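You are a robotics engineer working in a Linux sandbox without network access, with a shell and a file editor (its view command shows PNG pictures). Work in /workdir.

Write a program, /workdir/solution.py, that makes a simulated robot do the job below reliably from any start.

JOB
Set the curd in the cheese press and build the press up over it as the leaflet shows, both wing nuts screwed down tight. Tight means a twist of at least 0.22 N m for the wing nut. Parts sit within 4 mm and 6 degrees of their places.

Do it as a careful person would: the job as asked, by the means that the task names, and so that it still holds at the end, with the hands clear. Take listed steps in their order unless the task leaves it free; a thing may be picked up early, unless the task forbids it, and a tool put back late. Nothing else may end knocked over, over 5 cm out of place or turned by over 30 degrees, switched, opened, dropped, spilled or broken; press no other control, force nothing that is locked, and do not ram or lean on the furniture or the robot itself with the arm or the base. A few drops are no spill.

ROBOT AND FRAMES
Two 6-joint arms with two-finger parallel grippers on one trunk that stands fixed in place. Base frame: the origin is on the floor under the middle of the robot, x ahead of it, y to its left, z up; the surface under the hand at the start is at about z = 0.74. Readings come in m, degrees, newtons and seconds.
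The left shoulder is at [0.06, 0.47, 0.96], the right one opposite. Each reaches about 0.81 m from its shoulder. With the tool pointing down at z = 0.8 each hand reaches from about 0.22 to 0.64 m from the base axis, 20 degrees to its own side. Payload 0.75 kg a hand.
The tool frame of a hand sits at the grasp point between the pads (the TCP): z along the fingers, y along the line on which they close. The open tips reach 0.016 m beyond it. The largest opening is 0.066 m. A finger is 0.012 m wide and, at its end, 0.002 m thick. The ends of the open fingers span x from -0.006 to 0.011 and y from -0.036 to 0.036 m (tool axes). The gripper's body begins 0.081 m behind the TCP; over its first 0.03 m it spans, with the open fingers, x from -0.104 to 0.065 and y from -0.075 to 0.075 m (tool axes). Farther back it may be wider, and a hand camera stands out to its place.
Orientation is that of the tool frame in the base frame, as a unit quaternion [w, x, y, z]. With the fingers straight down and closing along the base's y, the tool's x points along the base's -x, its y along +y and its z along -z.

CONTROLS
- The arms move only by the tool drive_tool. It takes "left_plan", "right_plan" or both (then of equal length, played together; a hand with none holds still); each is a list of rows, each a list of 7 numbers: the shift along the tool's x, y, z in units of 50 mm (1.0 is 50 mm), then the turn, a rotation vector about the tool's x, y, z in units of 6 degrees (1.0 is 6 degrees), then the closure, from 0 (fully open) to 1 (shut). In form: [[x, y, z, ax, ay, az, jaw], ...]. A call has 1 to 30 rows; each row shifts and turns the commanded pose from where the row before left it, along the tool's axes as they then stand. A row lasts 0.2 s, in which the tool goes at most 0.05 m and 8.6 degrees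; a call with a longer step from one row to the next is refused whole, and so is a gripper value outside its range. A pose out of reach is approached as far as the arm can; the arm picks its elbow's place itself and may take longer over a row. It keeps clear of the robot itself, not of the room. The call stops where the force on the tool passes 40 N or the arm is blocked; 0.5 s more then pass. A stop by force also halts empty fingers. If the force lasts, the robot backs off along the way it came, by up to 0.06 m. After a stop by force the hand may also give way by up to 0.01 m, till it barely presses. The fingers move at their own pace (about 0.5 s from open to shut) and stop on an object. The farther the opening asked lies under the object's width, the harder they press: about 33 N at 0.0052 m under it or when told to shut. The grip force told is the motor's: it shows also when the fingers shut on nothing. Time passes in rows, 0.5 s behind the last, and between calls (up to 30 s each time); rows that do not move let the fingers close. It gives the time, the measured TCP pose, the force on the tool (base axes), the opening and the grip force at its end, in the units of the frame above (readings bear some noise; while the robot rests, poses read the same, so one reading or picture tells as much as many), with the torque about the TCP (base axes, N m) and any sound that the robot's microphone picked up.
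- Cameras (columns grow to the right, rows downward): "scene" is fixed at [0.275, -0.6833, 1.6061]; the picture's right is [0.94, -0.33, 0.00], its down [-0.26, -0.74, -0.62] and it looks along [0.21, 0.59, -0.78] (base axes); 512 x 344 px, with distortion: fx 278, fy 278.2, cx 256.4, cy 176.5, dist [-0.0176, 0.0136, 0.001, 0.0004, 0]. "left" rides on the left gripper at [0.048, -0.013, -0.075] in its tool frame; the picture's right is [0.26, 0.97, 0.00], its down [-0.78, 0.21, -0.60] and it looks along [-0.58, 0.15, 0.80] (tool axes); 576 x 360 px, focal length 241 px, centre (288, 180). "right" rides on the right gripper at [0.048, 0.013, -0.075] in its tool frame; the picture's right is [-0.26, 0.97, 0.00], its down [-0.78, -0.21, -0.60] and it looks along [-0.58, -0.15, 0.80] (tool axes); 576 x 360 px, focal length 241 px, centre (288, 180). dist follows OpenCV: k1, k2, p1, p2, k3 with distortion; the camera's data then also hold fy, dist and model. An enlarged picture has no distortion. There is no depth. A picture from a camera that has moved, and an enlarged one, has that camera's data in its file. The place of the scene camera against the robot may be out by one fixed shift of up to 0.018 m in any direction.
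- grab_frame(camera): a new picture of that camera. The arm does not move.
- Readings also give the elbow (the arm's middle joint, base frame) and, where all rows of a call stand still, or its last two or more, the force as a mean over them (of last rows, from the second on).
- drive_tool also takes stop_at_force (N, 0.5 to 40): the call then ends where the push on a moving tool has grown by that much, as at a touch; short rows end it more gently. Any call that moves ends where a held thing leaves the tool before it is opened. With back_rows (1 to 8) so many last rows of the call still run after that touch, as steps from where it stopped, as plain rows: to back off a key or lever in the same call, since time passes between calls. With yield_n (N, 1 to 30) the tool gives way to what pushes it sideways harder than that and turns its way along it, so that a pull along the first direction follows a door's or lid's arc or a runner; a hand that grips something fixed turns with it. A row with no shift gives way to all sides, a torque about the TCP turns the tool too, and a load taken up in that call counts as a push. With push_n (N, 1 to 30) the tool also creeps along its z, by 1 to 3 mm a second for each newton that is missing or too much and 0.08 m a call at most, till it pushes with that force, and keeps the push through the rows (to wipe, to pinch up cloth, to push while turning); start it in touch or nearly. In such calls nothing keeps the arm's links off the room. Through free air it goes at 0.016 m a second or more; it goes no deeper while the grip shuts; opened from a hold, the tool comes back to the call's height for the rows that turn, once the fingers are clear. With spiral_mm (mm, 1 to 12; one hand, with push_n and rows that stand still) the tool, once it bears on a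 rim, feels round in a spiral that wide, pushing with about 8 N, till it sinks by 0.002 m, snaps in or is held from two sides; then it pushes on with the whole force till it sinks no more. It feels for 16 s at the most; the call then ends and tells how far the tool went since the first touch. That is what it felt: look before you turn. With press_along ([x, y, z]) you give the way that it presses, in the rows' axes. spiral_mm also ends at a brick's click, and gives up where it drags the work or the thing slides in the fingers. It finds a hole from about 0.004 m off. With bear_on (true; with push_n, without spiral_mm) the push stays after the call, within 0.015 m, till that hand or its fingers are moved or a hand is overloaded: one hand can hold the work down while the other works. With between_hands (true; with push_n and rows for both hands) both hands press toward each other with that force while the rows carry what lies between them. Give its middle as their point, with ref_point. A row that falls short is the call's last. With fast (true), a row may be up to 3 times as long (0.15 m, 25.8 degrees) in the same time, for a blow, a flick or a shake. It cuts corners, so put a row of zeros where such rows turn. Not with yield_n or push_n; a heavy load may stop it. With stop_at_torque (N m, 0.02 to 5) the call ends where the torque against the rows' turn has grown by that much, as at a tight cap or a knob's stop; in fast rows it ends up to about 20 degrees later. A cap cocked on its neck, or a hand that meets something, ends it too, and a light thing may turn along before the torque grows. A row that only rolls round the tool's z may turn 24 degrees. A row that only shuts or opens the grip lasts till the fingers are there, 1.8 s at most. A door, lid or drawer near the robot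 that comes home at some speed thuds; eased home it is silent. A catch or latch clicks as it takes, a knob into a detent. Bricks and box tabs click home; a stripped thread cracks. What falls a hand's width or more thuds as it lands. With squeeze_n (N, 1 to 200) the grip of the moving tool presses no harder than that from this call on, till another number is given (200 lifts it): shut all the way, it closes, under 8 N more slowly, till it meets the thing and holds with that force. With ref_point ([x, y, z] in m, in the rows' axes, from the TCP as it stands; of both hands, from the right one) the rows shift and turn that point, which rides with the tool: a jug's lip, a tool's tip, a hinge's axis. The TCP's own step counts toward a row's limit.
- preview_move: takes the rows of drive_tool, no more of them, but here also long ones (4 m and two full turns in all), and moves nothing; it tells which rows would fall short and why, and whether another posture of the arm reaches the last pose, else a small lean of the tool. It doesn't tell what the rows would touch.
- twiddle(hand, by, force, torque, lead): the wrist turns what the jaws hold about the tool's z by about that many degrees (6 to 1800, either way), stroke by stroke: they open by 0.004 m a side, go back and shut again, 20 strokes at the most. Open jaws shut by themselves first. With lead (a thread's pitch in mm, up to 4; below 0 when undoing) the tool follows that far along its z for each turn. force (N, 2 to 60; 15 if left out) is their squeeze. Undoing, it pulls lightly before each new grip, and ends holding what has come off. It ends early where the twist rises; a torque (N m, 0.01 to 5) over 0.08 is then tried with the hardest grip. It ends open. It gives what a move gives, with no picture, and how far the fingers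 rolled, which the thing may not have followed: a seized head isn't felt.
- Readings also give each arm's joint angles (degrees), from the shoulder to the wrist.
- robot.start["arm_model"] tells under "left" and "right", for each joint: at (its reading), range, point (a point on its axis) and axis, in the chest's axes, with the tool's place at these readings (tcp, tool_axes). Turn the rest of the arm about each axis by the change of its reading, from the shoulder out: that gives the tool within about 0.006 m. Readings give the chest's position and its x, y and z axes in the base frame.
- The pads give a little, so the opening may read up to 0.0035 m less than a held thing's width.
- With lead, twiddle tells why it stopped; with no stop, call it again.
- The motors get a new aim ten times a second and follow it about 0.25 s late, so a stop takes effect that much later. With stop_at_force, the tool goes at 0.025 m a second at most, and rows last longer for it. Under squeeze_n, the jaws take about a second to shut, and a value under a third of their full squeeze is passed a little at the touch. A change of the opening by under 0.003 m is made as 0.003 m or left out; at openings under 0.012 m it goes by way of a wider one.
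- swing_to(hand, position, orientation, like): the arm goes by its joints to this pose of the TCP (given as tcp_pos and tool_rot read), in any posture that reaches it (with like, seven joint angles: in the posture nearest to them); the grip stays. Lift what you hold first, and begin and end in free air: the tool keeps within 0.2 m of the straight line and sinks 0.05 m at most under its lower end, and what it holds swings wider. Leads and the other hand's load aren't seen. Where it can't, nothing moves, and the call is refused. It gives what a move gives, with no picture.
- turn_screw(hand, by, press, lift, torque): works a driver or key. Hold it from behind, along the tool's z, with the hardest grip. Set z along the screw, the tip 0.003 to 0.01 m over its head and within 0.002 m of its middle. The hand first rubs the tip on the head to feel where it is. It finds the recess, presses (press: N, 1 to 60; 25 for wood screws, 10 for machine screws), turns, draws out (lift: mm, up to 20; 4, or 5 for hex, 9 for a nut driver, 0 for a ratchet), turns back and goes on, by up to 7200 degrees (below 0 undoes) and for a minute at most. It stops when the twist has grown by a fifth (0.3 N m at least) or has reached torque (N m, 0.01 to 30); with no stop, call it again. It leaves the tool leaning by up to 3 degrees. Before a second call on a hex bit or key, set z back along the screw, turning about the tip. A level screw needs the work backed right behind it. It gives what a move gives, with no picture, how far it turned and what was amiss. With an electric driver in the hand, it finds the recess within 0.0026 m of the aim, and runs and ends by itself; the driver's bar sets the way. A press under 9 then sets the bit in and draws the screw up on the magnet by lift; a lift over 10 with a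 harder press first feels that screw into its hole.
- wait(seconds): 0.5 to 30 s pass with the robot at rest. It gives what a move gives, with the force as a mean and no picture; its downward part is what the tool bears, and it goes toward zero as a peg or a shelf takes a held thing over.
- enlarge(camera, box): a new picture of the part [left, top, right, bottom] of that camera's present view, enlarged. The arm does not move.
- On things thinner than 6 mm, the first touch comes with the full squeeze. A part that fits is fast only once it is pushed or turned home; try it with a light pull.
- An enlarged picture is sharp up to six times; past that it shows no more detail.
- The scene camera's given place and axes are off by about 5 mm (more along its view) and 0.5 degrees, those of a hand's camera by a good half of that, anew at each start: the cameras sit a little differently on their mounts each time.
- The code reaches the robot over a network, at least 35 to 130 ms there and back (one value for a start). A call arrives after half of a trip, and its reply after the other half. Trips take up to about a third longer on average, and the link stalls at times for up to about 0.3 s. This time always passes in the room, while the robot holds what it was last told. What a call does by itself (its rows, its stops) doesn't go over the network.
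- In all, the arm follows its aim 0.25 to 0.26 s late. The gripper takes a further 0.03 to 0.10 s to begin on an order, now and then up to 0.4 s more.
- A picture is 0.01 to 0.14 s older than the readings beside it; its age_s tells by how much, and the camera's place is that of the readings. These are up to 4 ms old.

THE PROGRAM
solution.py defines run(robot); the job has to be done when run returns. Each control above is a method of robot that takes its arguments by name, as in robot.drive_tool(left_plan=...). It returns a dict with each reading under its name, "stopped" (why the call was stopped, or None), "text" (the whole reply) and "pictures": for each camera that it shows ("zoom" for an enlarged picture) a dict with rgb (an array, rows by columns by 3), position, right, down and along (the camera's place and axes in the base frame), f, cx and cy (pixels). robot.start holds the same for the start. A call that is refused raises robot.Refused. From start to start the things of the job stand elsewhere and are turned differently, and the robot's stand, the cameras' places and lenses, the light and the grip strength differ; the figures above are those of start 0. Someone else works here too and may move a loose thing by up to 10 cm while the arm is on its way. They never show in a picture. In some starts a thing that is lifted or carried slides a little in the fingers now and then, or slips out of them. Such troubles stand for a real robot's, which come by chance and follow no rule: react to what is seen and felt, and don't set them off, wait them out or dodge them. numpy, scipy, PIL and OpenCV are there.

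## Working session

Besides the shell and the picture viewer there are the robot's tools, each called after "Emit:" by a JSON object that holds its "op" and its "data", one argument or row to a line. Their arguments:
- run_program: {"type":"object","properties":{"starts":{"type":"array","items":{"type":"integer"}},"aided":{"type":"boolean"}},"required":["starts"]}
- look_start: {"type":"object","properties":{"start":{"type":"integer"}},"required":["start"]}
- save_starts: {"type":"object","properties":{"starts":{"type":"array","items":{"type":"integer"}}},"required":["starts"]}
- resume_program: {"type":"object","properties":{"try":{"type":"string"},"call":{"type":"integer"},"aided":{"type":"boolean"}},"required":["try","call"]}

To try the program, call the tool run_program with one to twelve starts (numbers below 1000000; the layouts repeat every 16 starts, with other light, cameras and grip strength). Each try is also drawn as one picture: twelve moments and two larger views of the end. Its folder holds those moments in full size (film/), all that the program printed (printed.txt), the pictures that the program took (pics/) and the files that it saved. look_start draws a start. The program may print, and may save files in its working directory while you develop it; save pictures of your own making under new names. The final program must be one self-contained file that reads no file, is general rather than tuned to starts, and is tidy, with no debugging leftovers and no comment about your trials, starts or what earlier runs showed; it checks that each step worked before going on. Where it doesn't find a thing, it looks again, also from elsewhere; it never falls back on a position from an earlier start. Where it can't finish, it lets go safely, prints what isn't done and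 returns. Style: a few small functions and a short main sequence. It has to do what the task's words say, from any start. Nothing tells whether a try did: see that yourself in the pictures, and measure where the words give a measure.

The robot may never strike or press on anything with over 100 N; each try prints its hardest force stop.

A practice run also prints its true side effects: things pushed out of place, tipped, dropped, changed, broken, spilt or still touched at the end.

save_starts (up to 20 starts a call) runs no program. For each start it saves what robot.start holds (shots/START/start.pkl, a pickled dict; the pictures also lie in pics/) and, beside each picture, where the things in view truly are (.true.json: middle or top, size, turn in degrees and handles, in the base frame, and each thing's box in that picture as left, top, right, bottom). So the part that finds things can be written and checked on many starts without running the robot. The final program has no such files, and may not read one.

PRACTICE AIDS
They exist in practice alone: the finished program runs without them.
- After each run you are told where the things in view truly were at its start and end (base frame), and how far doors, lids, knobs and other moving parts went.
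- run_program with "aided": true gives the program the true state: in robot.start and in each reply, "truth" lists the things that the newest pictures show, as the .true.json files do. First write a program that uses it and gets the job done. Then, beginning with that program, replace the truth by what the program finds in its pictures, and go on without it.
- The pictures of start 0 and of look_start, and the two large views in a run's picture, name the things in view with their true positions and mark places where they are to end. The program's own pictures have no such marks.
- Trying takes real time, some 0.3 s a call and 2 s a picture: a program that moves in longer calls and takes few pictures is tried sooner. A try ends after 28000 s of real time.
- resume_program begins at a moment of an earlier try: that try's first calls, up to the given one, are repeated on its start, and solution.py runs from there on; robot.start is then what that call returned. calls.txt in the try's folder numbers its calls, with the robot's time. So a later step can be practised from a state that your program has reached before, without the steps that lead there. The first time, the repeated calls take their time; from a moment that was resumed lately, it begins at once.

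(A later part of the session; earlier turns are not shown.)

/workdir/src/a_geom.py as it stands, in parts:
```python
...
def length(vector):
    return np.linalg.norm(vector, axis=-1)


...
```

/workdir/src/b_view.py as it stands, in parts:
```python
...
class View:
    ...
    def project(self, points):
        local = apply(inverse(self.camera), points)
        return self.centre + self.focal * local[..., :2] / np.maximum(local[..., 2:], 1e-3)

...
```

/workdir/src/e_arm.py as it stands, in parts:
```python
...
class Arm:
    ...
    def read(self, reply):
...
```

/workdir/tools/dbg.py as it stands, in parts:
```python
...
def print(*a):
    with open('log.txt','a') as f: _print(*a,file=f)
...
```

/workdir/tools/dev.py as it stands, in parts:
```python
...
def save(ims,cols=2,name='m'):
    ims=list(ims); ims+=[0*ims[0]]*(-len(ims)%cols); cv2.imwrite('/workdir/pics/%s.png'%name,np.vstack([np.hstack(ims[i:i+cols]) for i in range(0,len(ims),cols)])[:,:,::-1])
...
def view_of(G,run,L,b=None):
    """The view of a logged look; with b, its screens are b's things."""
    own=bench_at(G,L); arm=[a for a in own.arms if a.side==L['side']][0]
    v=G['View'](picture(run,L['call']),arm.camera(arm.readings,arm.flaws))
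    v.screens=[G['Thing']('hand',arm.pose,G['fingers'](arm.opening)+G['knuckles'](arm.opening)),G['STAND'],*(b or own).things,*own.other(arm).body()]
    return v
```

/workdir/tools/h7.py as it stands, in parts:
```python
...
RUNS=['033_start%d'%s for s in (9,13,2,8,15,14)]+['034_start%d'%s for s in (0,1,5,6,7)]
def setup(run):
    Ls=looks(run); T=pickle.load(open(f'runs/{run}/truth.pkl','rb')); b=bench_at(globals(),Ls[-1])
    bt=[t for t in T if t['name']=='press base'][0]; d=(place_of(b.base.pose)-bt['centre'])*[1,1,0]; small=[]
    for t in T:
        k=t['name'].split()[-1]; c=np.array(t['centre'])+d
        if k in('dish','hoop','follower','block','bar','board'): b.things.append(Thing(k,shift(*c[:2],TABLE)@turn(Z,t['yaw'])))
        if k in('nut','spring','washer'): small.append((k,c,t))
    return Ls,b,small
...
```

```bash
cd /workdir; cat src/i_fit.py src/j_nuts.py src/k_pull.py src/z_main.py
```

```text
# ---------------------------------------------------------------- building the press

# A part's place on the base (mm): along the rods' line, the height of its foot, how much higher that may be,
# and the height at which it meets its guide. The rods thicken at the ledge, where parts may catch.
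Step = collections.namedtuple("Step", "kind x foot slack entry guide")
STEPS = [Step("dish", 0, 26, 3, 35, "base"), Step("hoop", 0, 30, 2.5, 35, "dish"), Step("follower", 0, 78, 4, 105, "hoop"),
         Step("block", 0, 92, 4, 110, "follower"), Step("bar", 0, 137, 8, ROD_TOP, "base"),
         *(Step("spring", x, 155, 8, ROD_TOP, "base") for x in (ROD_X, -ROD_X)), Step("bar", 0, 195, 6, ROD_TOP, "base"),
         *(Step("washer", x, 213, 6, ROD_TOP, "base") for x in (ROD_X, -ROD_X)),
         *(Step("nut", x, 223, 4, ROD_TOP, "base") for x in (ROD_X, -ROD_X))]
HOVER, PECK, LEDGE = 20, 7, 206
LEEWAY = np.array([1.5 * MM, 1.5 * MM, 0, 0, 0, 0.8])


def at_height(bench, step, height):
    """The part's pose on its way to its place, with its foot at the height (mm). It uses its play to keep to the middle."""
    guide = bench.all(step.guide)[0].pose
    spot = apply(guide, step.x * MM * X) + np.clip(place_of(bench.base.pose - guide), -0.6 * MM, 0.6 * MM)
    return shift(*spot[:2], TABLE + height * MM) @ turn(Z, heading(bench.base.pose))


def safely_in(step):
    """The height (mm) from which a part finds its place by itself."""
    return max(step.foot, LEDGE - PECK if step.foot < LEDGE < step.entry else step.entry - 10)


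def foot_height(thing):
    """How high (mm) the highest point of an upright part's foot is."""
    low, high = bounds(thing.solids)
    middle = (low + high) / 2
    return (apply(thing.pose, middle)[2] - middle[2] + length(thing.pose[2, :2] * high[:2]) - TABLE) / MM


def peepholes(bench, arm, points):
    """Two choices of tool poses, near the present one, from which the camera looks down on the points past the load."""
    (thing, held), across = arm.load, (0, -0.02, 0.02, -0.04, 0.04, -0.07, 0.07)
    poses = np.array([shift(*by) @ arm.pose for by in itertools.product(across, across, (0, 0.02, 0.045))])
    angles, sights = angles_for(arm.shoulder, poses), unit((poses @ camera_mount(arm.side))[:, :3, 3] - points.mean(0))
    costs = 0.2 * strain(angles) + np.where(room(arm, angles, bench.things) > 0.01, 0, np.inf)
    costs += 6 * length(poses[:, :3, 3] - place_of(arm.pose)) - sights[:, 2]
    for index, pose in enumerate(poses):
        camera = pose @ camera_mount(arm.side)
        eye, local = place_of(camera), apply(inverse(camera), points)
        seen = (abs(FOCAL * local[:, :2]) < 0.45 * FRAME * local[:, 2:]).all(1)
        seen &= ~hidden(thing.solids, pose @ held, points, eye, 3 * MM) & ~hidden(fingers(arm.opening), pose, points, eye, 3 * MM)
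        costs[index] -= 3 * seen.mean()
    apart = 2 * np.exp(-(length(sights - sights[costs.argmin()]) / 0.45) ** 2)
    return [poses[np.argsort(choice)[:min(np.isfinite(costs).sum(), 3)]] for choice in (costs + apart, costs)]


def find_mouth(bench, arm, step):
    """Brings the load over its guide and looks at that. Gives the part's pose where it is to meet the guide."""
    thing, guide, views = arm.load[0], bench.all(step.guide)[0], []
    mouth = carry(bench, arm, at_height(bench, step, step.entry), (step.entry - safely_in(step)) * MM, HOVER * MM)
    points = apply(guide.pose, outer_points(guide.kind))
    points = points[gaps(points[:, None], 0, [Thing(thing.kind, mouth)]) < 0.022]
    points = points[gaps(points[:, None], 0, without(without(bench.things, guide), thing)) > 0]
    for tools in peepholes(bench, arm, points):
        go(bench, arm, tools)
        views.append(look(bench, arm, np.r_[points + 8 * MM, points - 8 * MM]))
    score, pose = locate(guide, [guide.pose], views, spread_of(2, 1.5, 0.01, 0.01 if step.x else 0.3))
    if score < 0.25:
        raise Trouble(f"the {guide.kind} is not where it was")
    mouth = pose @ inverse(guide.pose) @ mouth
    go(bench, arm, [shift(0, 0, HOVER * MM) @ mouth @ inverse(arm.load[1])])
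    if look_at_load(bench, arm, 1) < 0.25:
        raise Trouble(f"the {thing.kind} is not to be seen in the hand")
    return mouth


def holding_at(arm, pose):
    """The tool's pose that has the load at the pose; at the end of the arm's reach, with the load leaning a little."""
    axis = unit(np.cross(place_of(pose) - arm.shoulder, Z))
    tools = np.array([nudged(pose, np.r_[0, 0, 0, lean * axis]) @ inverse(arm.load[1]) for lean in range(12)])
    return tools[np.minimum(angles_for(arm.shoulder, tools)[:, 2], 15).argmax()]


def seat(bench, arm, step, mouth):
    """Works the load down its guide, pecking where it catches, as far as the hand has room."""
    def tool_at(height):
        return holding_at(arm, nudged(shift(0, 0, (height - step.entry) * MM) @ mouth, lead + stray))

    thing, lead, height = arm.load[0], np.zeros(6), step.entry + 4
    others, bias = without(bench.things, thing), (place_of(mouth)[2] - TABLE) / MM - step.entry
    for peck in range(30):
        stray = CHANCE.normal(0, min(0.07 * peck, 0.6) * LEEWAY)
        if height > step.entry:
            arm.settle(tool_at(height))
        else:
            arm.glide([tool_at(height)], 0.003, learn=0)
        target = height
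        while height < target + PECK - 2:
            target = max(min(height, step.entry) - PECK * (1 + (step.entry > LEDGE > height + 3)), step.foot - 3)
            if height < safely_in(step) + 3 and np.isinf(tool_costs(arm, tool_at(target)[None], present_grip(arm).opening, EXACTLY, 0, others)):
                return
            if not arm.glide([tool_at(target)], 0.003, learn=0):
                raise Trouble(f"the {thing.kind} is stuck")
            look_at_load(bench, arm, 0.5)
            height, off = foot_height(thing) - bias, step_between(mouth, thing.pose) * (LEEWAY > 0)
            if height < step.foot + step.slack + 0.1 * peck:
                return
            if height < step.entry - 4:
                mouth = nudged(mouth, off - np.clip(off, -LEEWAY, LEEWAY))
        lead, height = np.clip(lead - 0.4 * (off - stray), -LEEWAY, LEEWAY), height + 4
    raise Trouble(f"the {thing.kind} did not go in")


def sight_on_press(bench, thing, guesses):
    """Measures the press anew, and a part on it."""
    views, before = views_of(bench, thing, bench.base), bench.base.pose
    score, pose = locate(bench.base, [before], views[::2], spread_of(3, 1, 0.01, 1.5))
    if score < 0.25:
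        raise Trouble("the base is not where it was")
    score, seen = locate(thing, pose @ inverse(before) @ guesses, views[1::2], spread_of(1.5, 2, 2, 6))
    bench.move_press(pose)
    if score < 0.3:
        raise lost(thing, "is not to be seen on the press")
    thing.pose = on_table(pose) @ inverse(pose) @ seen


def check_seat(bench, thing, step):
    """Makes sure that a part that has been let go sits in its place."""
    heights = np.r_[np.arange(step.foot, foot_height(thing) + 5, 8), foot_height(thing)]
    over = at_height(bench, step, 0) @ turn(Z, heading(thing.pose) - heading(bench.base.pose))
    thing.pose = shift(0, 0, step.foot * MM) @ over
    sight_on_press(bench, thing, np.array([shift(0, 0, height * MM) @ over for height in heights]))
    off = place_of(thing.pose - at_height(bench, step, step.foot))
    if foot_height(thing) > step.foot + step.slack + 0.5 or length(off[:2]) > 4 * MM:
        raise Trouble(f"the {thing.kind} does not sit in its place")
    thing.pose = shift(*off[:2], step.foot * MM) @ at_height(bench, step, 0) @ turn(Z, heading(thing.pose) - heading(bench.base.pose))
    thing.fitted = True


def plan_step(bench, step):
    """The part to take for a step, the arm and the grip for it, and where to put it first; None if into its place."""
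    goal, across = at_height(bench, step, safely_in(step)), at_height(bench, step._replace(x=-step.x), safely_in(step))
    loose = [thing for thing in bench.all(step.kind) if not thing.fitted]
    for thing in sorted(loose, key=lambda thing: length(place_of(thing.pose - goal)) - 0.9 * length(place_of(thing.pose - across))):
        move = next_move(bench.arms, thing, goal, (step.entry - safely_in(step) + HOVER) * MM, bench.things, bench.tries[step])
        if move:
            bench.tries[step] += 1
            return thing, *move
    for thing in loose:
        thing.lost = True
    raise Trouble(f"no hand can take a {step.kind} to its place")


def fit_part(bench, step):
    """Takes a part to its place on the press, by way of the table if the grip has to change."""
    for _ in range(5):
        thing, arm, grip, stopover = plan_step(bench, step)
        take(bench, arm, thing, grip)
        if stopover is None:
            mouth = find_mouth(bench, arm, step)
            try:
                seat(bench, arm, step, mouth)
            except Trouble:
                if arm.load:
                    raise
            thing.lost = False
            let_go(arm, grip.opening, max(step.entry + HOVER - foot_height(thing), HOVER) * MM)
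            return check_seat(bench, thing, step)
        set_down(bench, arm, stopover)
        if not examine(bench, thing):
            raise lost(thing)
    raise Trouble(f"the {step.kind} does not come to lie so that it can be taken to its place")


# ---------------------------------------------------------------- screwing the nuts down

# The half-open fingers push the wings round like a pin spanner. The twist read includes up to 0.2 N m of friction.
SPANNER, CLEAR_OF_WINGS, WING_LEAD, STROKE_END = 0.024, 0.056, 31, 120
TWIST_STOP, TWIST_READ, PITCH, WASHER_TOP = 0.4, 0.6, 1.25, 216


def bearing(arm, point):
    x, y, _ = point - arm.shoulder
    return math.degrees(math.atan2(y, x))


def spanner_pose(arm, foot, lean, spin):
    """The tool's pose with its fingertips on either side of a nut's hub."""
    return (shift(*foot + 16 * MM * Z) @ turn(Z, bearing(arm, foot)) @ turn(Y, 180 - lean) @ turn(Z, spin)
            @ shift(-2.7 * MM, 0, -7 * MM))


def spanner_arm(arms, foot):
    """The arm that reaches a nut with the least lean, and that lean; None if none does."""
    for lean, arm in itertools.product((0, 4, 8, 12, 15), arms):
        if angles_for(arm.shoulder, spanner_pose(arm, foot, lean, 0))[2] > 28:
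            return arm, lean
    return None


def look_at_nut(bench, arm, nut):
    """The nut's pose as the hand over it sees it."""
    view = look(bench, arm, corners_of(nut, 0.01)).of(bench.base)
    score, pose = locate(nut, [nut.pose @ turn(Z, angle) for angle in (0, -15, 15)], [view], spread_of(1.2, 1.5, 0.3, 8))
    if score < 0.3:
        raise Trouble("a nut is not to be seen on its rod")
    return shift(*place_of(pose)) @ turn(Z, heading(pose))


def twist_home(arm):
    """Leans on the wings a little harder each time. Tells whether the nut stood the whole twist."""
    for lead in (1.5, 2, 2.5, 3, 3, 3, 3):
        arm.drive([arm.angles + [0, 0, 0, 0, 0, lead]], 0.02, learn=0)
        if arm.torque[2] > TWIST_READ:
            return True
    return False


def stroke(bench, arm, nut, lean):
    """Turns a nut by up to half a turn. Tells whether it has come tight."""
    seen = look_at_nut(bench, arm, nut)
    foot = place_of(seen)
    start = (bearing(arm, foot) - heading(seen) - 70 + 160) % 180 - 160
    poses = np.array([spanner_pose(arm, foot, lean, spin) for spin in np.linspace(start, STROKE_END, 16)])
    arm.drive(angles_for(arm.shoulder, poses[:1]), 0.03)
    arm.settle(poses[0], 1.2 * MM)
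    arm.grip(SPANNER)
    tight = not arm.glide(poses[1:], learn=0, stop_at_torque=TWIST_STOP) and twist_home(arm)
    turned = max(arm.angles[5] - start - 70 + WING_LEAD, 0)
    nut.pose = shift(0, 0, -turned / 360 * PITCH * MM) @ nut.pose @ turn(Z, heading(seen) - heading(nut.pose) - turned)
    arm.drive([arm.angles - [0, 0, 0, 0, 0, 12]], 0.02, learn=0)
    arm.grip(CLEAR_OF_WINGS)
    return tight


def sight_nut(bench, nut):
    """Measures a nut on its rod. Gives its height (mm) over the place where its washer belongs."""
    sight_on_press(bench, nut, np.array([nut.pose @ turn(Z, angle) for angle in range(0, 180, 20)]))
    return foot_height(nut) - WASHER_TOP


def turn_nut(bench, nut, strokes):
    """Gives a nut so many strokes at the most. Tells whether it has come tight."""
    reach = spanner_arm(bench.arms, place_of(nut.pose))
    if not reach:
        raise Trouble("a nut is out of reach")
    arm, lean = reach
    arm.grip(CLEAR_OF_WINGS)
    go(bench, arm, [shift(0, 0, 0.03) @ spanner_pose(arm, place_of(nut.pose), lean, spin) for spin in (90, 0, -90)])
    tight = any(stroke(bench, arm, nut, lean) for _ in range(strokes))
    raise_hand(arm, LIFT)
    return tight


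def run_down(bench, nut):
    """Runs a nut down to its washer."""
    for _ in range(3):
        gap = sight_nut(bench, nut)
        if gap < 1.5:
            return
        turn_nut(bench, nut, round(2 * gap / PITCH))
    raise Trouble("a nut does not go down its rod")


def tighten(bench, nuts):
    """Works the nuts by turns, so that the bars stay level, until each has stood the twist with the other tight."""
    results = []
    for nut in 6 * nuts:
        gap = sight_nut(bench, nut)
        results.append(turn_nut(bench, nut, 3) and abs(gap) < 3.5)
        if sum(results[-3:]) == 3:
            return
    raise Trouble("the nuts do not come tight")


# ---------------------------------------------------------------- bringing the press within reach

# Pulled by one rod, the base follows like a trailer whose axle lies TRAIL behind that rod.
TRAIL, EASY_REACH, MOST_REACH = 0.267, 0.545, 0.59


def farther_rod(base):
    """How far the remoter rod stands from the shoulder that is nearest to it."""
    rods = apply(base, np.outer((ROD_X, -ROD_X), MM * X))
    return max(min(length((rod - shoulder)[:2]) for shoulder in SHOULDERS.values()) for rod in rods)


def trailed(base, end, way):
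    """The base's poses while the rod at one end (1 or -1) is pulled along the way."""
    poses = [base]
    for _ in range(12):
        rod, axle = apply(poses[-1], np.outer((ROD_X * MM, ROD_X * MM - TRAIL), end * X))
        along = unit(rod + way / 12 - axle)
        poses.append(shift(*rod + way / 12 - ROD_X * MM * along) @ turn(Z, math.degrees(math.atan2(*end * along[1::-1]))))
    return poses


def rod_grip(bench, end, poses):
    """The arm and the tool's pose with which the rod is most easily pulled as the base goes through the poses; or None."""
    rods, choices = [apply(pose, np.array([end * ROD_X, 0, 62]) * MM) for pose in poses], []
    for arm in bench.arms:
        tools = np.array([turn(Z, bearing(arm, rods[0]) + swing) @ turn(Y, 180 - lean) @ shift(-3.7 * MM, 0, -5 * MM)
                          for swing in range(-45, 46, 15) for lean in (45, 55, 65)])
        costs = np.zeros(len(tools))
        for rod, pose in zip(rods, poses):
            motion = pose @ inverse(poses[0])
            things = [Thing(thing.kind, motion @ thing.pose) if thing.fitted else thing for thing in bench.things]
            costs += tool_costs(arm, shift(*rod) @ tools, 0.036, APPROACH, 0, things)
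        choices += [(-cost, arm, shift(*rods[0]) @ tool) for cost, tool in zip(costs, tools) if np.isfinite(cost)]
    return best(choices)[0][1:] if choices else None


def plan_pull(bench):
    """The best clear pull that leaves both rods within easy reach: the rod's end, its way, the arm and its pose."""
    def awkward(base):
        return abs(base[1, 3]) + 10 * max(farther_rod(base) - EASY_REACH + 0.02, 0)

    loose, pulls = [thing for thing in bench.things if not thing.fitted], []
    plate = outer_points("base")[outer_points("base")[:, 2] < 0.03]
    for end, compass, far in itertools.product((1, -1), range(0, 360, 10), np.arange(0.03, 0.3, 0.015)):
        way = apply(turn(Z, compass), far * X)
        poses = trailed(bench.base.pose, end, way)
        gain = awkward(bench.base.pose) - awkward(poses[-1]) - 0.3 * far
        if farther_rod(poses[-1]) < EASY_REACH and gain > 0.04:
            pulls.append((gain, end, way, poses))
    for _, end, way, poses in best(pulls, len(pulls)):
        gap = gaps(np.array([apply(pose, plate) for pose in poses]), 0, loose)
        grip = gap.min() > min(gap[0] - 2 * MM, 0.015) and rod_grip(bench, end, poses[::3])
        if grip:
            return end, way, *grip
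    return None


def pull_press(bench, end, way, arm, tool):
    """Pulls a rod along the way, making up for what the arm gives, and measures where the press has got to."""
    arm.grip(0.036)
    go(bench, arm, [tool @ shift(0, 0, -BACK)])
    arm.settle(tool @ shift(0, 0, -0.02), 2 * MM)
    arm.glide([tool], 0.006, learn=0)
    arm.grip(0, squeeze_n=200)
    if arm.glide([shift(*way) @ tool], 0.006, learn=0):
        arm.glide([shift(*2 * way - place_of(arm.pose - tool)) @ tool], 0.006, learn=0)
    arm.glide([arm.pose], learn=0)
    bench.move_press(trailed(bench.base.pose, end, place_of(arm.pose - tool) * [1, 1, 0])[-1])
    arm.grip(0.05)
    arm.glide([arm.pose @ shift(0, 0, -BACK)])
    if not examine(bench, bench.base):
        raise Trouble("the base is not where it was")


def bring_within_reach(bench):
    """If a rod is too far off for screwing, pulls the press nearer as soon as there is room for that."""
    if farther_rod(bench.base.pose) > MOST_REACH:
        for pull in itertools.islice(iter(lambda: plan_pull(bench), None), 4):
            pull_press(bench, *pull)


# ---------------------------------------------------------------- the job

def put_aside(bench, arm):
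    """Frees a hand: what it holds goes onto the table, and it withdraws."""
    if arm.load:
        thing = arm.load[0]
        raise_hand(arm, lift_for(thing, bench.things))
        for pose in resting_places(thing.kind, without(bench.things, thing)):
            if len(tools_for(bench, arm, thing, pose, NEARLY, LIFT, present_grip(arm))):
                set_down(bench, arm, pose)
                thing.lost = not examine(bench, thing)
                return
        raise Trouble(f"there is no room to put the {thing.kind} down")
    if length(place_of(arm.rest - arm.pose)) > 0.03:
        raise_hand(arm, max(min(TABLE + TALLEST + 0.05 - place_of(arm.pose)[2], 0.1), 0))


def withdraw(bench):
    for arm in bench.arms:
        put_aside(bench, arm)
    for arm in bench.arms:
        park(bench, arm)


def recover(bench):
    """Frees the hands, measures the press again and looks for the parts that have gone astray, nearby first."""
    for arm in bench.arms:
        put_aside(bench, arm)
    spots = [place_of(thing.pose) * [1, 1, 0] + TABLE * Z for thing in bench.things if thing.lost and not thing.fitted]
    bench.things = [thing for thing in bench.things if thing.fitted or not thing.lost]
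    bench.keep_above(PARTS_HEIGHT)
    if not examine(bench, bench.base):
        raise Trouble("the base is not where it was")
    nearby = [tile for tile in TILES if any(length(tile - spot) < 0.2 for spot in spots)]
    survey(bench, 2 * spots, nearby, TILES, TILES)


def persist(bench, action, *arguments, remedy=recover):
    """Does something, and after each mishap tries the remedy and begins again."""
    for attempt in range(ATTEMPTS):
        try:
            if attempt:
                remedy(bench)
            return action(bench, *arguments)
        except Trouble:
            if attempt == ATTEMPTS - 1:
                raise


def get_bearings(bench):
    """Finds the tall things and measures the arms against the press's base."""
    bench.keep_above(TALLEST)
    withdraw(bench)
    find_tall_things(bench)
    bench.keep_above(PARTS_HEIGHT)
    for arm in bench.arms:
        arm.sightings = []
    for arm in bench.arms:
        measure_arm(bench, arm)
    measure_leaflet(bench)


def take_stock(bench):
    persist(bench, get_bearings, remedy=withdraw)
    persist(bench, survey, TILES, TILES)


def run(robot):
    bench, doing = Bench(robot), "finding the parts"
    try:
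        take_stock(bench)
        for step in STEPS:
            doing = f"fitting a {step.kind}"
            persist(bench, fit_part, step)
            persist(bench, bring_within_reach)
        doing = "screwing the nuts down"
        for nut in bench.all("nut"):
            persist(bench, run_down, nut)
        persist(bench, tighten, bench.all("nut"))
    except (Trouble, robot.Refused) as trouble:
        print(f"Not done from {doing} on: {trouble}.")
    for arm in bench.arms:
        try:
            put_aside(bench, arm)
            park(bench, arm)
        except (Trouble, robot.Refused) as trouble:
            print(f"The {arm.side} hand could not withdraw: {trouble}.")
```

```bash
cd /workdir; cat tools/dbg.py; echo ------; cat tools/dev.py; echo ------; cat tools/h7.py; echo -----; cat tools/lg.sh tools/ed.py tools/build.py
```

```text
# development only: logs by wrapping
import pickle,time,os,traceback
np.set_printoptions(precision=2,suppress=True,linewidth=200)
N=[0]; U=np.array([1e3,1e3,1e3,1,1,1]); CALLS=[0]; LAST={}; G=globals()
_print=print
def print(*a):
    with open('log.txt','a') as f: _print(*a,file=f)
def overlay(view,items,name):
    im=np.clip(view.colours,0,255).astype(np.uint8).copy()
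    for k,(solids,pose) in enumerate(items):
        for u in view.outline(solids,pose,5)[1]:
            x,y=int(round(u[0])),int(round(u[1]))
            if 0<=y<im.shape[0] and 0<=x<im.shape[1]: im[y:y+2,x:x+2]=[(0,255,0),(255,0,255),(0,255,255)][k%3]
    N[0]+=1; cv2.imwrite('o%04d_%s.jpg'%(N[0],name),im[:,:,::-1],[1,88]); return N[0]
def wrap(f):
    inner=G[f.__name__[1:]]; G[f.__name__[1:]]=lambda *a,**k:f(inner,*a,**k)
QUIET=[0]
@wrap
def _locate(f,thing,guesses,views,spread,*a):
    r=f(thing,guesses,views,spread,*a)
    if not QUIET[0]:
        for v in views[-2:]: n=overlay(v.of(thing),[(thing.solids,r[1])],thing.kind)
        print('  o%d'%n,thing.kind,'match %.2f'%r[0],'step',step_between(guesses[0],r[1])*U,'call',CALLS[0])
    return r
@wrap
def _pick_out(f,mosaic,kind,things,count):
    QUIET[0]+=1; r=f(mosaic,kind,things,count); QUIET[0]-=1
    print('  o0 picked',kind,['%.2f(%.0f,%.0f,%.0f)'%(s,*(place_of(t.pose)-TABLE*Z)*1e3) for s,t in r[:5]]); return r
@wrap
def _examine(f,bench,thing):
    p=thing.pose; r=f(bench,thing); print('  examined',thing.kind,r,where(thing),'moved',(place_of(thing.pose-p)*1e3).round(),'call',CALLS[0]); return r
def where(t): return '%s tilt %.0f yaw %.0f'%(((place_of(t.pose)-TABLE*Z)*1e3).round(),tilt(t.pose),heading(t.pose))
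@wrap
def _plan_step(f,bench,step):
    t,arm,g,stop=r=f(bench,step); print('PLAN',step.kind,where(t),arm.side,'lean',round(180-tilt(g.pose)),(place_of(g.pose)*1e3).round(),'final' if stop is None else 'via %s'%place_of(stop),'call',CALLS[0]); return r
@wrap
def _look_at_load(f,bench,arm,slip,swings=(0,)):
    s=f(bench,arm,slip,swings)
    if slip==.5: t=arm.load[0]; print('  sink %.1f'%foot_height(t),(step_between(LAST['mouth'],t.pose)*U)[[0,1,3,4,5]],'F',arm.force,'m %.2f'%s,'o%d'%N[0],'call',CALLS[0])
    return s
@wrap
def _find_mouth(f,bench,arm,step):
    m=LAST['mouth']=f(bench,arm,step); print('  mouth',place_of(m-at_height(bench,step,step.entry))*1e3,'q',arm.angles.round()); checkpoint(bench,'mouth',step=STEPS.index(step),mouth=m); return m
@wrap
def _check_seat(f,bench,thing,step):
    try: f(bench,thing,step)
    finally: report(bench.robot)
@wrap
def _sight_on_press(f,bench,thing,guesses):
    f(bench,thing,guesses); print('  sighted',thing.kind,'foot %.1f'%foot_height(thing),(apply(inverse(bench.base.pose),place_of(thing.pose))*1e3).round(1),'tilt %.1f'%tilt(thing.pose),'o%d'%N[0])
@wrap
def _persist(f,bench,action,*a,**k):
    if action is G['fit_part']: checkpoint(bench,'step',step=STEPS.index(a[0]))
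    if action is G['run_down']: checkpoint(bench,'step',step=12)
    if action is G['tighten']: checkpoint(bench,'step',step=13)
    return f(bench,action,*a,**k)
@wrap
def _pull_press(f,bench,end,way,arm,tool):
    print('PULL',where(bench.base),end,way,arm.side,'expect',(lambda p:(place_of(p),heading(p)))(trailed(bench.base.pose,end,way)[-1]),'call',CALLS[0]); f(bench,end,way,arm,tool); report(bench.robot)
@wrap
def _stroke(f,bench,arm,nut,lean):
    h=heading(nut.pose); z=foot_height(nut); r=f(bench,arm,nut,lean)
    T=[t for t in LAST.get('zoom') or [] if t['name'] in('wing nut','brass washer') and length(np.array(t['centre'][:2])-nut.pose[:2,3])<.02]
    print('  stroke',arm.side,lean,'from z %.1f yaw %.0f'%(z,h),'seen',LAST['seen'],r,'end torque',LAST.get('tq'),'true before',[(round(t['foot_top_z'][0]*1e3-740),t['yaw'],t['tilt']) for t in T],'call',CALLS[0],'t %.0f'%(time.time()-T0)); return r
@wrap
def _look_at_nut(f,bench,arm,nut):
    p=f(bench,arm,nut); LAST['seen']=(step_between(nut.pose,p)*U)[[0,1,2,5]].round(1); return p
@wrap
def _twist_home(f,arm):
    q=arm.angles[5]; r=f(arm); print('  twist',r,arm.torque,'went %.1f'%(arm.angles[5]-q)); return r
@wrap
def _measure_arm(f,bench,arm):
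    f(bench,arm); print('calibrated',arm.side,len(arm.sightings),where(bench.base),arm.flaws[:6],'call',CALLS[0])
@wrap
def _find_tall_things(f,bench):
    f(bench); print('tall',[(t.kind,where(t)) for t in bench.things],'call',CALLS[0])
@wrap
def _survey(f,bench,*r):
    try: f(bench,*r)
    finally: compare(bench)
def compare(bench):
    T=bench.robot.truth
    if not T: return print('SURVEY',[(t.kind,where(t)) for t in bench.things if not t.fitted])
    b=[u for u in T if 'base' in u['name']]; d=(np.array(b[0]['centre'])-place_of(bench.base.pose))*[1,1,0] if b else 0; out=[]
    for t in bench.things:
        c=apply(t.pose,np.mean(bounds(t.solids),0))+d; e=[length((c-u['centre'])[:2])*1e3 for u in T if u['name'].split()[-1]==t.kind]
        if not t.fitted: out.append('%s %s'%(t.kind,'%.0f'%min(e) if e else '?'))
    print('SURVEY errors',', '.join(out),'call',CALLS[0],'t %.0f'%(time.time()-T0))
T0=time.time()
_init=Trouble.__init__
def _new(s,*a): _init(s,*a); print('TROUBLE',*a,'call',CALLS[0],'in',[f.name for f in traceback.extract_stack()[:-1] if f.name[0] not in '_<'][-4:])
Trouble.__init__=_new
CAP=6500
class Cap(Exception): pass
class Spy:
    def __init__(s,r): s.r=r; s.start=r.start; s.Refused=r.Refused; s.truth=r.start.get('truth')
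    def __getattr__(s,n):
        def f(*a,**k):
            if time.time()-T0>CAP: print('CAP reached'); raise Cap()
            CALLS[0]+=1; o=getattr(s.r,n)(*a,**k); LAST['reply']=o
            if n=='enlarge': LAST['zoom']=o.get('truth')
            if 'stop_at_torque' in k: LAST['tq']=o[('left' if 'left_plan' in k else 'right')+'_torque'][2]
            if o.get('truth') and n=='grab_frame': s.truth=o['truth']
            if o.get('stopped'):
                side='left' if 'left_plan' in k else 'right'; print('  STOPPED call',CALLS[0],o['stopped'][:70],'of',len(k.get(side+'_plan',())),o[side+'_tcp_pos'],o[side+'_joint angles'])
            for w in('thud','click','crack','sound','heard'):
                if w in o['text'] : print('  SOUND call',CALLS[0],[l for l in o['text'].splitlines() if w in l][:1]); break
            return o
        return f
def report(robot,base_name='press base'):
    if not robot.truth: return
    robot.grab_frame(camera='scene'); T=robot.truth; b=[t for t in T if t['name']==base_name]
    if not b: return
    b=b[0]; B=shift(*b['centre'][:2],TABLE)@turn(Z,b['yaw'])
    on=sorted([t for t in T if t is not b and (abs(apply(inverse(B),t['centre'])[:2])<[.13,.085]).all()],key=lambda t:t['foot_top_z'][0])
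    print('  TRUTH',b['centre'][:2],b['yaw'],*['%s%s/%s'%(t['name'].split()[-1],(apply(inverse(B),[*t['centre'][:2],t['foot_top_z'][0]])*1e3).round().astype(int).tolist(),t['tilt']) for t in on[-3:]],'t %.0f'%(time.time()-T0))
def checkpoint(bench,tag,**extra):
    arms=[{k:v for k,v in a.__dict__.items() if k not in('robot','reply','load')}|dict(load=a.load and (bench.things.index(a.load[0]),a.load[1])) for a in bench.arms]
    pickle.dump(dict(call=CALLS[0],arms=arms,things=[{k:v for k,v in t.__dict__.items() if k!='solids'} for t in bench.things],extra=extra),open('ck%04d_%s%s.pkl'%(CALLS[0],tag,extra.get('step','')),'wb'))
def restore(bench,c):
    CALLS[0]=c['call']
    for d in c['things']: t=Thing(d['kind'],d['pose']); t.__dict__.update(d); bench.things.append(t)
    bench.base=bench.all('base')[0]
    for a,d in zip(bench.arms,c['arms']): a.__dict__.update(d); a.load=d['load'] and (bench.things[d['load'][0]],d['load'][1])
    return c['extra']
LOOKS=[]
def state(bench):
    return dict(arms=[dict(readings=a.readings,flaws=a.flaws,opening=a.opening,force=a.force,load=a.load and (bench.things.index(a.load[0]),a.load[1])) for a in bench.arms],things=[{k:v for k,v in t.__dict__.items() if k!='solids'} for t in bench.things])
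@wrap
def _look(f,bench,arm,points):
    v=f(bench,arm,points); names=[f.name for f in traceback.extract_stack()[:-1] if f.name[0] not in '_<'][-5:]
    with open('looks.pkl','ab') as o: pickle.dump(dict(call=CALLS[0],side=arm.side,by=names,truth=LAST.get('zoom'),**state(bench)),o)
    return v
@wrap
def _measure_leaflet(f,bench):
    try: f(bench)
    finally: print('leaflet',where(bench.all('leaflet')[0]),[(t['centre'],t['yaw']) for t in LAST.get('zoom') or [] if t['name']=='leaflet'],'call',CALLS[0])
@wrap
def _spot_leaflet(f,*a):
    r=f(*a); print('  o0 leaflet %.2f'%r[0],place_of(r[1]),round(heading(r[1]))); return r
@wrap
def _take_stock(f,bench):
    if not CHECKPOINT: return f(bench)
    import base64; k=restore(bench,pickle.loads(base64.b64decode(CHECKPOINT)))['step']; LAST['skip']=STEPS[:k]
@wrap
def _fit_part(f,bench,step):
    if step not in LAST.get('skip',()): f(bench,step)
@wrap
def _run(f,robot):
    robot=Spy(robot)
    try: f(robot)
    except Cap: G['CAP']+=100
    except Exception: print(traceback.format_exc()); raise
    report(robot); print('END',CALLS,'t %.0f'%(time.time()-T0))
------
import sys,pickle,json,glob,time
sys.path.insert(0,'/workdir/tools')
from mont import mont
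import os
def load(*names):
    g=sys._getframe(1).f_globals
    for f in sorted(glob.glob('/workdir/src/*.py')):
        if not names or os.path.basename(f)[0] in names: exec(compile(open(f).read(),f,'exec'),g)
    g['np'].set_printoptions(precision=4,suppress=True,linewidth=200)
import numpy as np, cv2
def campose(pic):
    T=np.eye(4); M=np.array([pic['right'],pic['down'],pic['along']]).T; U,_,V=np.linalg.svd(M); T[:3,:3]=U@V; T[:3,3]=pic['position']; return T
def draw(view,items,scale=1,crop=None):
    im=np.clip(view.colours,0,255).astype(np.uint8).copy()
    if scale!=1: im=cv2.resize(im,None,fx=scale,fy=scale,interpolation=cv2.INTER_CUBIC)
    for k,(solids,pose) in enumerate(items):
        _,px,_=view.outline(solids,pose,4/scale)
        for u in (px+0.5)*scale-0.5:
            x,y=int(round(u[0])),int(round(u[1]))
            if 0<=y<im.shape[0] and 0<=x<im.shape[1]: im[y:y+2,x:x+2]=[(0,255,0),(0,255,255),(255,0,255),(255,255,0)][k%4]
    return im
import functools
@functools.cache
def picmap(run):
    calls=[int(l.split()[0]) for l in open(f'/workdir/runs/{run}/calls.txt') if 'enlarge' in l]
    files=sorted(glob.glob(f'/workdir/runs/{run}/pics/*_zoom.png'),key=lambda f:int(os.path.basename(f).split('_')[0])); return dict(zip(calls[::-1],files[::-1]))
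def picture(run,call):
    f=picmap(run)[call]; p=json.load(open(f[:-3]+'json')); p['rgb']=cv2.imread(f)[:,:,::-1]; return p
def bench_of(G,path):
    c=pickle.load(open(path,'rb'))
    class R: start=pickle.load(open('/workdir/shots/0/start.pkl','rb'))
    b=G['Bench'](R)
    for d in c['things']: t=G['Thing'](d['kind'],d['pose']); t.__dict__.update(d); b.things.append(t)
    b.base=b.all('base')[0]
    for a,d in zip(b.arms,c['arms']): a.__dict__.update(d); a.load=d['load'] and (b.things[d['load'][0]],d['load'][1])
    return b,c
U=np.array([1e3,1e3,1e3,1,1,1])
def view_at(G,bench,run,call,side=None,opening=None):
    """Rebuilds the calibrated view of a call; moves the arm there."""
    st=pickle.load(open('/workdir/shots/%d/start.pkl'%(int(run.split('start')[1])%16),'rb')); p=picture(run,call); opts=[]
    for arm in bench.arms:
        if side and arm.side!=side: continue
        T=np.eye(4); T[:3,3]=st[arm.side+'_tcp_pos']; T[:3,:3]=G['Rotation'].from_quat(np.roll(st[arm.side+'_tool_rot'],-1)).as_matrix()
        tool=campose(p)@np.linalg.inv(np.linalg.inv(T)@campose(st['pictures'][arm.side])); q=G['angles_for'](G['SHOULDERS'][arm.side],tool)
        opts.append((min(G['strain'](q),50)+abs(q[0])/100,arm,q))
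    _,arm,q=min(opts,key=lambda o:o[0]); arm.readings=q
    if opening is not None: arm.opening=opening
    if arm.load: arm.load[0].pose=arm.pose@arm.load[1]
    v=G['View'](p,arm.camera(q,arm.flaws)); v.screens=[G['Thing']('hand',arm.pose,G['fingers'](arm.opening)+G['knuckles'](arm.opening)),G['STAND'],*bench.things]
    return v,arm
def save(ims,cols=2,name='m'):
    ims=list(ims); ims+=[0*ims[0]]*(-len(ims)%cols); cv2.imwrite('/workdir/pics/%s.png'%name,np.vstack([np.hstack(ims[i:i+cols]) for i in range(0,len(ims),cols)])[:,:,::-1])
def looks(run):
    out=[]
    with open(f'/workdir/runs/{run}/looks.pkl','rb') as f:
        try:
            while 1: out.append(pickle.load(f))
        except EOFError: return out
@functools.cache
def _start(): return pickle.load(open('/workdir/shots/0/start.pkl','rb'))
def bench_at(G,L):
    class R: start=_start()
    b=G['Bench'](R)
    for d in L['things']: t=G['Thing'](d['kind'],d['pose']); t.__dict__.update(d); b.things.append(t)
    b.base=(b.all('base') or [None])[0]
    for a,d in zip(b.arms,L['arms']): a.__dict__.update(d); a.load=d['load'] and (b.things[d['load'][0]],d['load'][1])
    return b
def view_of(G,run,L,b=None):
    """The view of a logged look; with b, its screens are b's things."""
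    own=bench_at(G,L); arm=[a for a in own.arms if a.side==L['side']][0]
    v=G['View'](picture(run,L['call']),arm.camera(arm.readings,arm.flaws))
    v.screens=[G['Thing']('hand',arm.pose,G['fingers'](arm.opening)+G['knuckles'](arm.opening)),G['STAND'],*(b or own).things,*own.other(arm).body()]
    return v
------
# busy-spot benchmark
from dev import *
load()
RUNS=['033_start%d'%s for s in (9,13,2,8,15,14)]+['034_start%d'%s for s in (0,1,5,6,7)]
def setup(run):
    Ls=looks(run); T=pickle.load(open(f'runs/{run}/truth.pkl','rb')); b=bench_at(globals(),Ls[-1])
    bt=[t for t in T if t['name']=='press base'][0]; d=(place_of(b.base.pose)-bt['centre'])*[1,1,0]; small=[]
    for t in T:
        k=t['name'].split()[-1]; c=np.array(t['centre'])+d
        if k in('dish','hoop','follower','block','bar','board'): b.things.append(Thing(k,shift(*c[:2],TABLE)@turn(Z,t['yaw'])))
        if k in('nut','spring','washer'): small.append((k,c,t))
    return Ls,b,small
if __name__=='__main__':
  for run in RUNS:
    Ls,b,small=setup(run); tiles=[L for L in Ls if 'tile_view' in L['by']]
    for part in (tiles[:18],tiles[18:]):
        views=[view_of(globals(),run,L,b) for L in part]; t0=time.time(); out=[]; left=list(small)
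        for s,p in itertools.islice(busy_spots(views,b.things),12):
            hit=[x for x in left if length((x[1]-p)[:2])<.022]
            out.append('%.0f%s'%(s*1e3,hit[0][0][0].upper() if hit else '(%d,%d)'%tuple(p[:2]*100)))
            left=[x for x in left if not any(x is h for h in hit[:1])]
        print(run[9:],' '.join(out),'MISS' if left else '',[(x[0],x[1][:2].round(2).tolist()) for x in left] or '','%.0fs'%(time.time()-t0),flush=True)
-----
#!/bin/bash
# lg.sh RUN [FROM] [HIDE]: log from the first line that matches, without overlays
f=/workdir/runs/$1/log.txt
awk "/${2:-.}/{f=1} f" $f | grep -v -E "${3:-^  o[0-9]+ }" | sed -e 's/drive_tool stopped//' -e 's/  */ /g' | cut -c1-230
def edit(p,*pairs):
    p='/workdir/'+p; s=open(p).read()
    for a,b in pairs:
        assert a in s,(p,a); s=s.replace(a,b)
    open(p,'w').write(s)
def between(p,a,b,new):
    p='/workdir/'+p; s=open(p).read(); i=s.index(a); j=s.index(b,i+1) if b else len(s); open(p,'w').write(s[:i]+new+s[j:])
import glob,sys,base64
args=[a for a in sys.argv[1:] if not a.endswith('.pkl')]; cks=[a for a in sys.argv[1:] if a.endswith('.pkl')]
src=''.join(open(f).read() for f in sorted(glob.glob('/workdir/src/*.py')))
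for f in args: src+='\n\n'+open(f).read()
if args: src+='\nCHECKPOINT=%r\n'%(base64.b64encode(open(cks[0],'rb').read()) if cks else None)
open('/workdir/solution.py','w').write(src); compile(src,'solution.py','exec'); print(len(src.splitlines()),'lines')
```

```bash
cd /workdir; cat > tools/h8.py <<'E'
# close-up benchmark
from h7 import *
def closeups(run):
    Ls,b,small=setup(run); last=max(i for i,L in enumerate(Ls) if 'tile_view' in L['by']); C=Ls[last+1:]; out=[]
    for k in range(0,len(C)-1,2):
        views=[view_of(globals(),run,L,b) for L in C[k:k+2]]
        kind,c,t=min(small,key=lambda x:sum(length(v.project(x[1])-v.size/2) for v in views))
        out.append((kind,c,t,views))
    return b,out
if __name__=='__main__':
  ims=[]
  for run in RUNS:
    b,out=closeups(run)
    for kind,c,t,views in out:
        print(run[9:],kind,(c*1e3-[0,0,740]).round(),t['yaw'],t['tilt'],t['foot_top_z'],[round(v.focal/length(v.eye-c)*1e-3,1) for v in views])
E
cd tools; OMP_NUM_THREADS=1 python3 -c "
import os; os.chdir('/workdir'); import sys; sys.path.insert(0,'tools'); __name__='__main__'; exec(open('tools/h8.py').read())"
```

```text
9 spring [ 510. -295.   20.] 95.0 0 [0.74, 0.78] [np.float64(2.6), np.float64(2.6)]
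9 spring [ 413. -536.   20.] 14.0 0 [0.74, 0.78] [np.float64(2.6), np.float64(2.8)]
9 nut [ 356. -502.    8.] -91.0 90 [0.734, 0.762] [np.float64(2.7), np.float64(3.5)]
9 nut [ 387. -398.   16.] 176.0 90 [0.748, 0.765] [np.float64(2.7), np.float64(3.8)]
13 spring [514.  35.  20.] 87.0 0 [0.74, 0.78] [np.float64(3.0), np.float64(2.5)]
13 spring [ 448. -328.   17.] -43.0 62 [0.737, 0.776] [np.float64(2.6), np.float64(4.0)]
13 nut [576.  43.   8.] -146.0 90 [0.74, 0.757] [np.float64(2.4), np.float64(2.8)]
13 nut [ 488. -399.   11.] 120.0 71 [0.731, 0.772] [np.float64(2.6), np.float64(3.6)]
2 spring [ 226. -126.   20.] 169.0 0 [0.74, 0.78] [np.float64(2.6), np.float64(2.7)]
2 spring [ 574. -230.   20.] 12.0 0 [0.74, 0.78] [np.float64(2.6), np.float64(3.3)]
2 nut [ 548. -315.    8.] 51.0 90 [0.74, 0.757] [np.float64(2.6), np.float64(3.1)]
2 nut [ 368. -394.    7.] -118.0 123 [0.735, 0.76] [np.float64(2.8), np.float64(3.7)]
8 spring [298. 123.  20.] -129.0 0 [0.74, 0.78] [np.float64(2.7), np.float64(2.6)]
8 spring [ 603. -173.   20.] -10.0 0 [0.74, 0.78] [np.float64(2.7), np.float64(3.6)]
8 nut [ 611. -101.    8.] 23.0 90 [0.74, 0.757] [np.float64(2.6), np.float64(2.6)]
8 nut [ 480. -274.   16.] -90.0 90 [0.748, 0.765] [np.float64(2.7), np.float64(3.9)]
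15 spring [304. -11.  20.] -39.0 0 [0.74, 0.78] [np.float64(2.8), np.float64(3.0)]
15 nut [ 548. -417.    8.] -59.0 90 [0.734, 0.762] [np.float64(2.7), np.float64(3.4)]
15 nut [ 475. -318.   16.] -105.0 90 [0.748, 0.765] [np.float64(2.6), np.float64(4.1)]
15 spring [599. -44.  20.] -48.0 0 [0.74, 0.78] [np.float64(3.0), np.float64(2.8)]
14 spring [257. 103.  20.] 65.0 0 [0.74, 0.78] [np.float64(2.8), np.float64(2.9)]
14 spring [256. -16.  20.] 138.0 0 [0.74, 0.78] [np.float64(3.1), np.float64(2.9)]
14 nut [ 403. -244.    8.] 49.0 90 [0.734, 0.762] [np.float64(2.9), np.float64(3.2)]
14 nut [ 543. -159.    8.] 179.0 90 [0.74, 0.757] [np.float64(2.6), np.float64(2.5)]
0 spring [ 549. -181.   20.] -81.0 0 [0.74, 0.78] [np.float64(2.8), np.float64(2.6)]
0 spring [ 594. -303.   20.] -8.0 0 [0.74, 0.78] [np.float64(2.8), np.float64(3.1)]
0 nut [583. -33.   8.] 37.0 90 [0.74, 0.757] [np.float64(2.9), np.float64(3.1)]
0 nut [ 247. -112.    8.] 26.0 90 [0.74, 0.757] [np.float64(2.8), np.float64(2.9)]
1 spring [537. -59.  20.] -9.0 0 [0.74, 0.78] [np.float64(2.8), np.float64(3.6)]
1 spring [520. -22.  20.] 0.0 0 [0.74, 0.78] [np.float64(2.8), np.float64(2.6)]
1 nut [ 416. -495.    8.] -109.0 90 [0.74, 0.757] [np.float64(2.7), np.float64(2.9)]
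1 nut [ 377. -298.   16.] 10.0 90 [0.748, 0.765] [np.float64(2.6), np.float64(2.8)]
5 spring [ 552. -265.   20.] 60.0 0 [0.74, 0.78] [np.float64(2.8), np.float64(3.2)]
5 nut [ 513. -186.   16.] -140.0 90 [0.748, 0.765] [np.float64(3.1), np.float64(3.1)]
5 nut [ 550. -404.    8.] -112.0 90 [0.74, 0.757] [np.float64(2.6), np.float64(3.8)]
5 spring [241.   5.  20.] 114.0 0 [0.74, 0.78] [np.float64(2.8), np.float64(3.3)]
6 spring [ 419. -377.   28.] -97.0 0 [0.748, 0.788] [np.float64(2.7), np.float64(3.6)]
6 spring [550.  90.  20.] 105.0 0 [0.74, 0.78] [np.float64(2.8), np.float64(2.6)]
6 nut [ 532. -428.    8.] -46.0 90 [0.74, 0.757] [np.float64(2.8), np.float64(2.9)]
6 nut [ 549. -252.    8.] 102.0 90 [0.74, 0.757] [np.float64(2.5), np.float64(4.0)]
7 spring [ 493. -376.   20.] -56.0 0 [0.74, 0.78] [np.float64(2.6), np.float64(4.2)]
7 spring [604. -71.  20.] 17.0 0 [0.74, 0.78] [np.float64(2.7), np.float64(2.7)]
7 nut [ 521. -107.    8.] 179.0 132 [0.735, 0.762] [np.float64(2.7), np.float64(2.5)]
7 nut [ 586. -376.    8.] -23.0 90 [0.74, 0.757] [np.float64(2.7), np.float64(3.3)]
```

```bash
cd /workdir; cat > tools/h9.py <<'E'
from h8 import *
import sys
ims=[]
for run in RUNS:
    b,out=closeups(run)
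    for kind,c,t,views in out:
        hard=kind=='nut' and (t['tilt']!=90 or t['foot_top_z'][0]<.738) or kind=='spring' and t['tilt']>5
        if not hard: continue
        for v in views:
            p=v.project(c).astype(int); im=np.pad(np.clip(v.colours,0,255).astype(np.uint8),((150,150),(150,150),(0,0)))
            im=im[p[1]+150-100:p[1]+150+100,p[0]+150-100:p[0]+150+100].copy(); cv2.putText(im,run[9:],(2,14),0,.5,(255,0,0),1); ims.append(im)
save(ims,6)
E
OMP_NUM_THREADS=1 PYTHONPATH=tools python3 tools/h9.py
```

```text
Traceback (most recent call last):
  File "/workdir/tools/h9.py", line 1, in <module>
    from h8 import *
  File "/workdir/tools/h8.py", line 2, in <module>
    from h7 import *
  File "/workdir/tools/h7.py", line 2, in <module>
    from dev import *
  File "/workdir/tools/dev.py", line 10, in <module>
    import numpy as np, cv2
ModuleNotFoundError: No module named 'cv2'
```

View /workdir/pics/m.png

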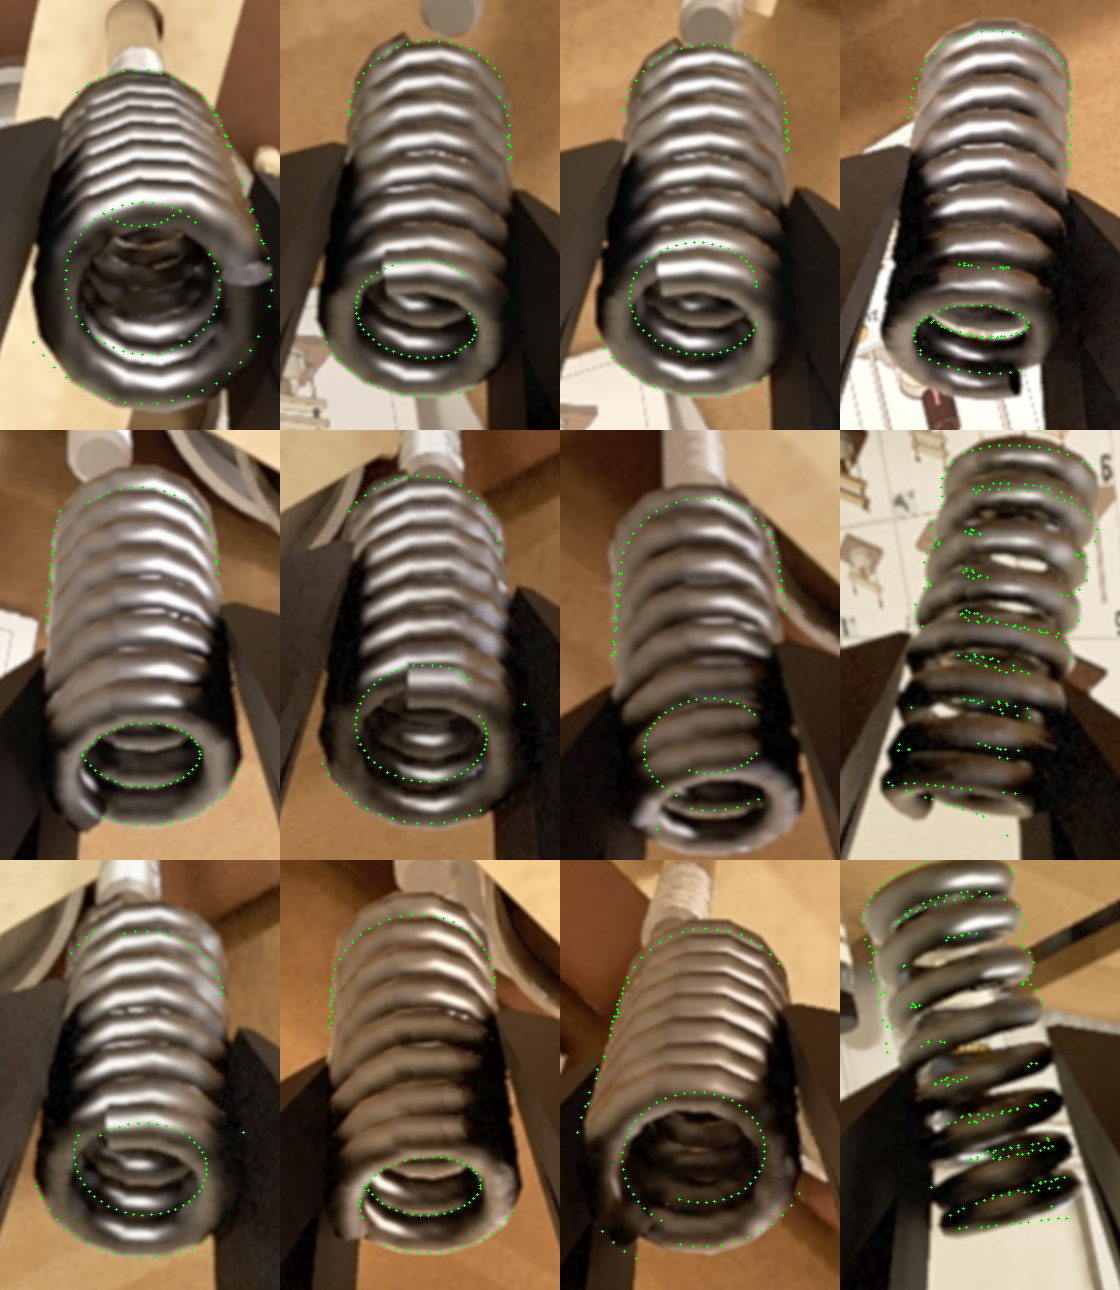

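```bash
cd /workdir; export OMP_NUM_THREADS=1; python3 tools/h9.py
```

```text
(no output)
```

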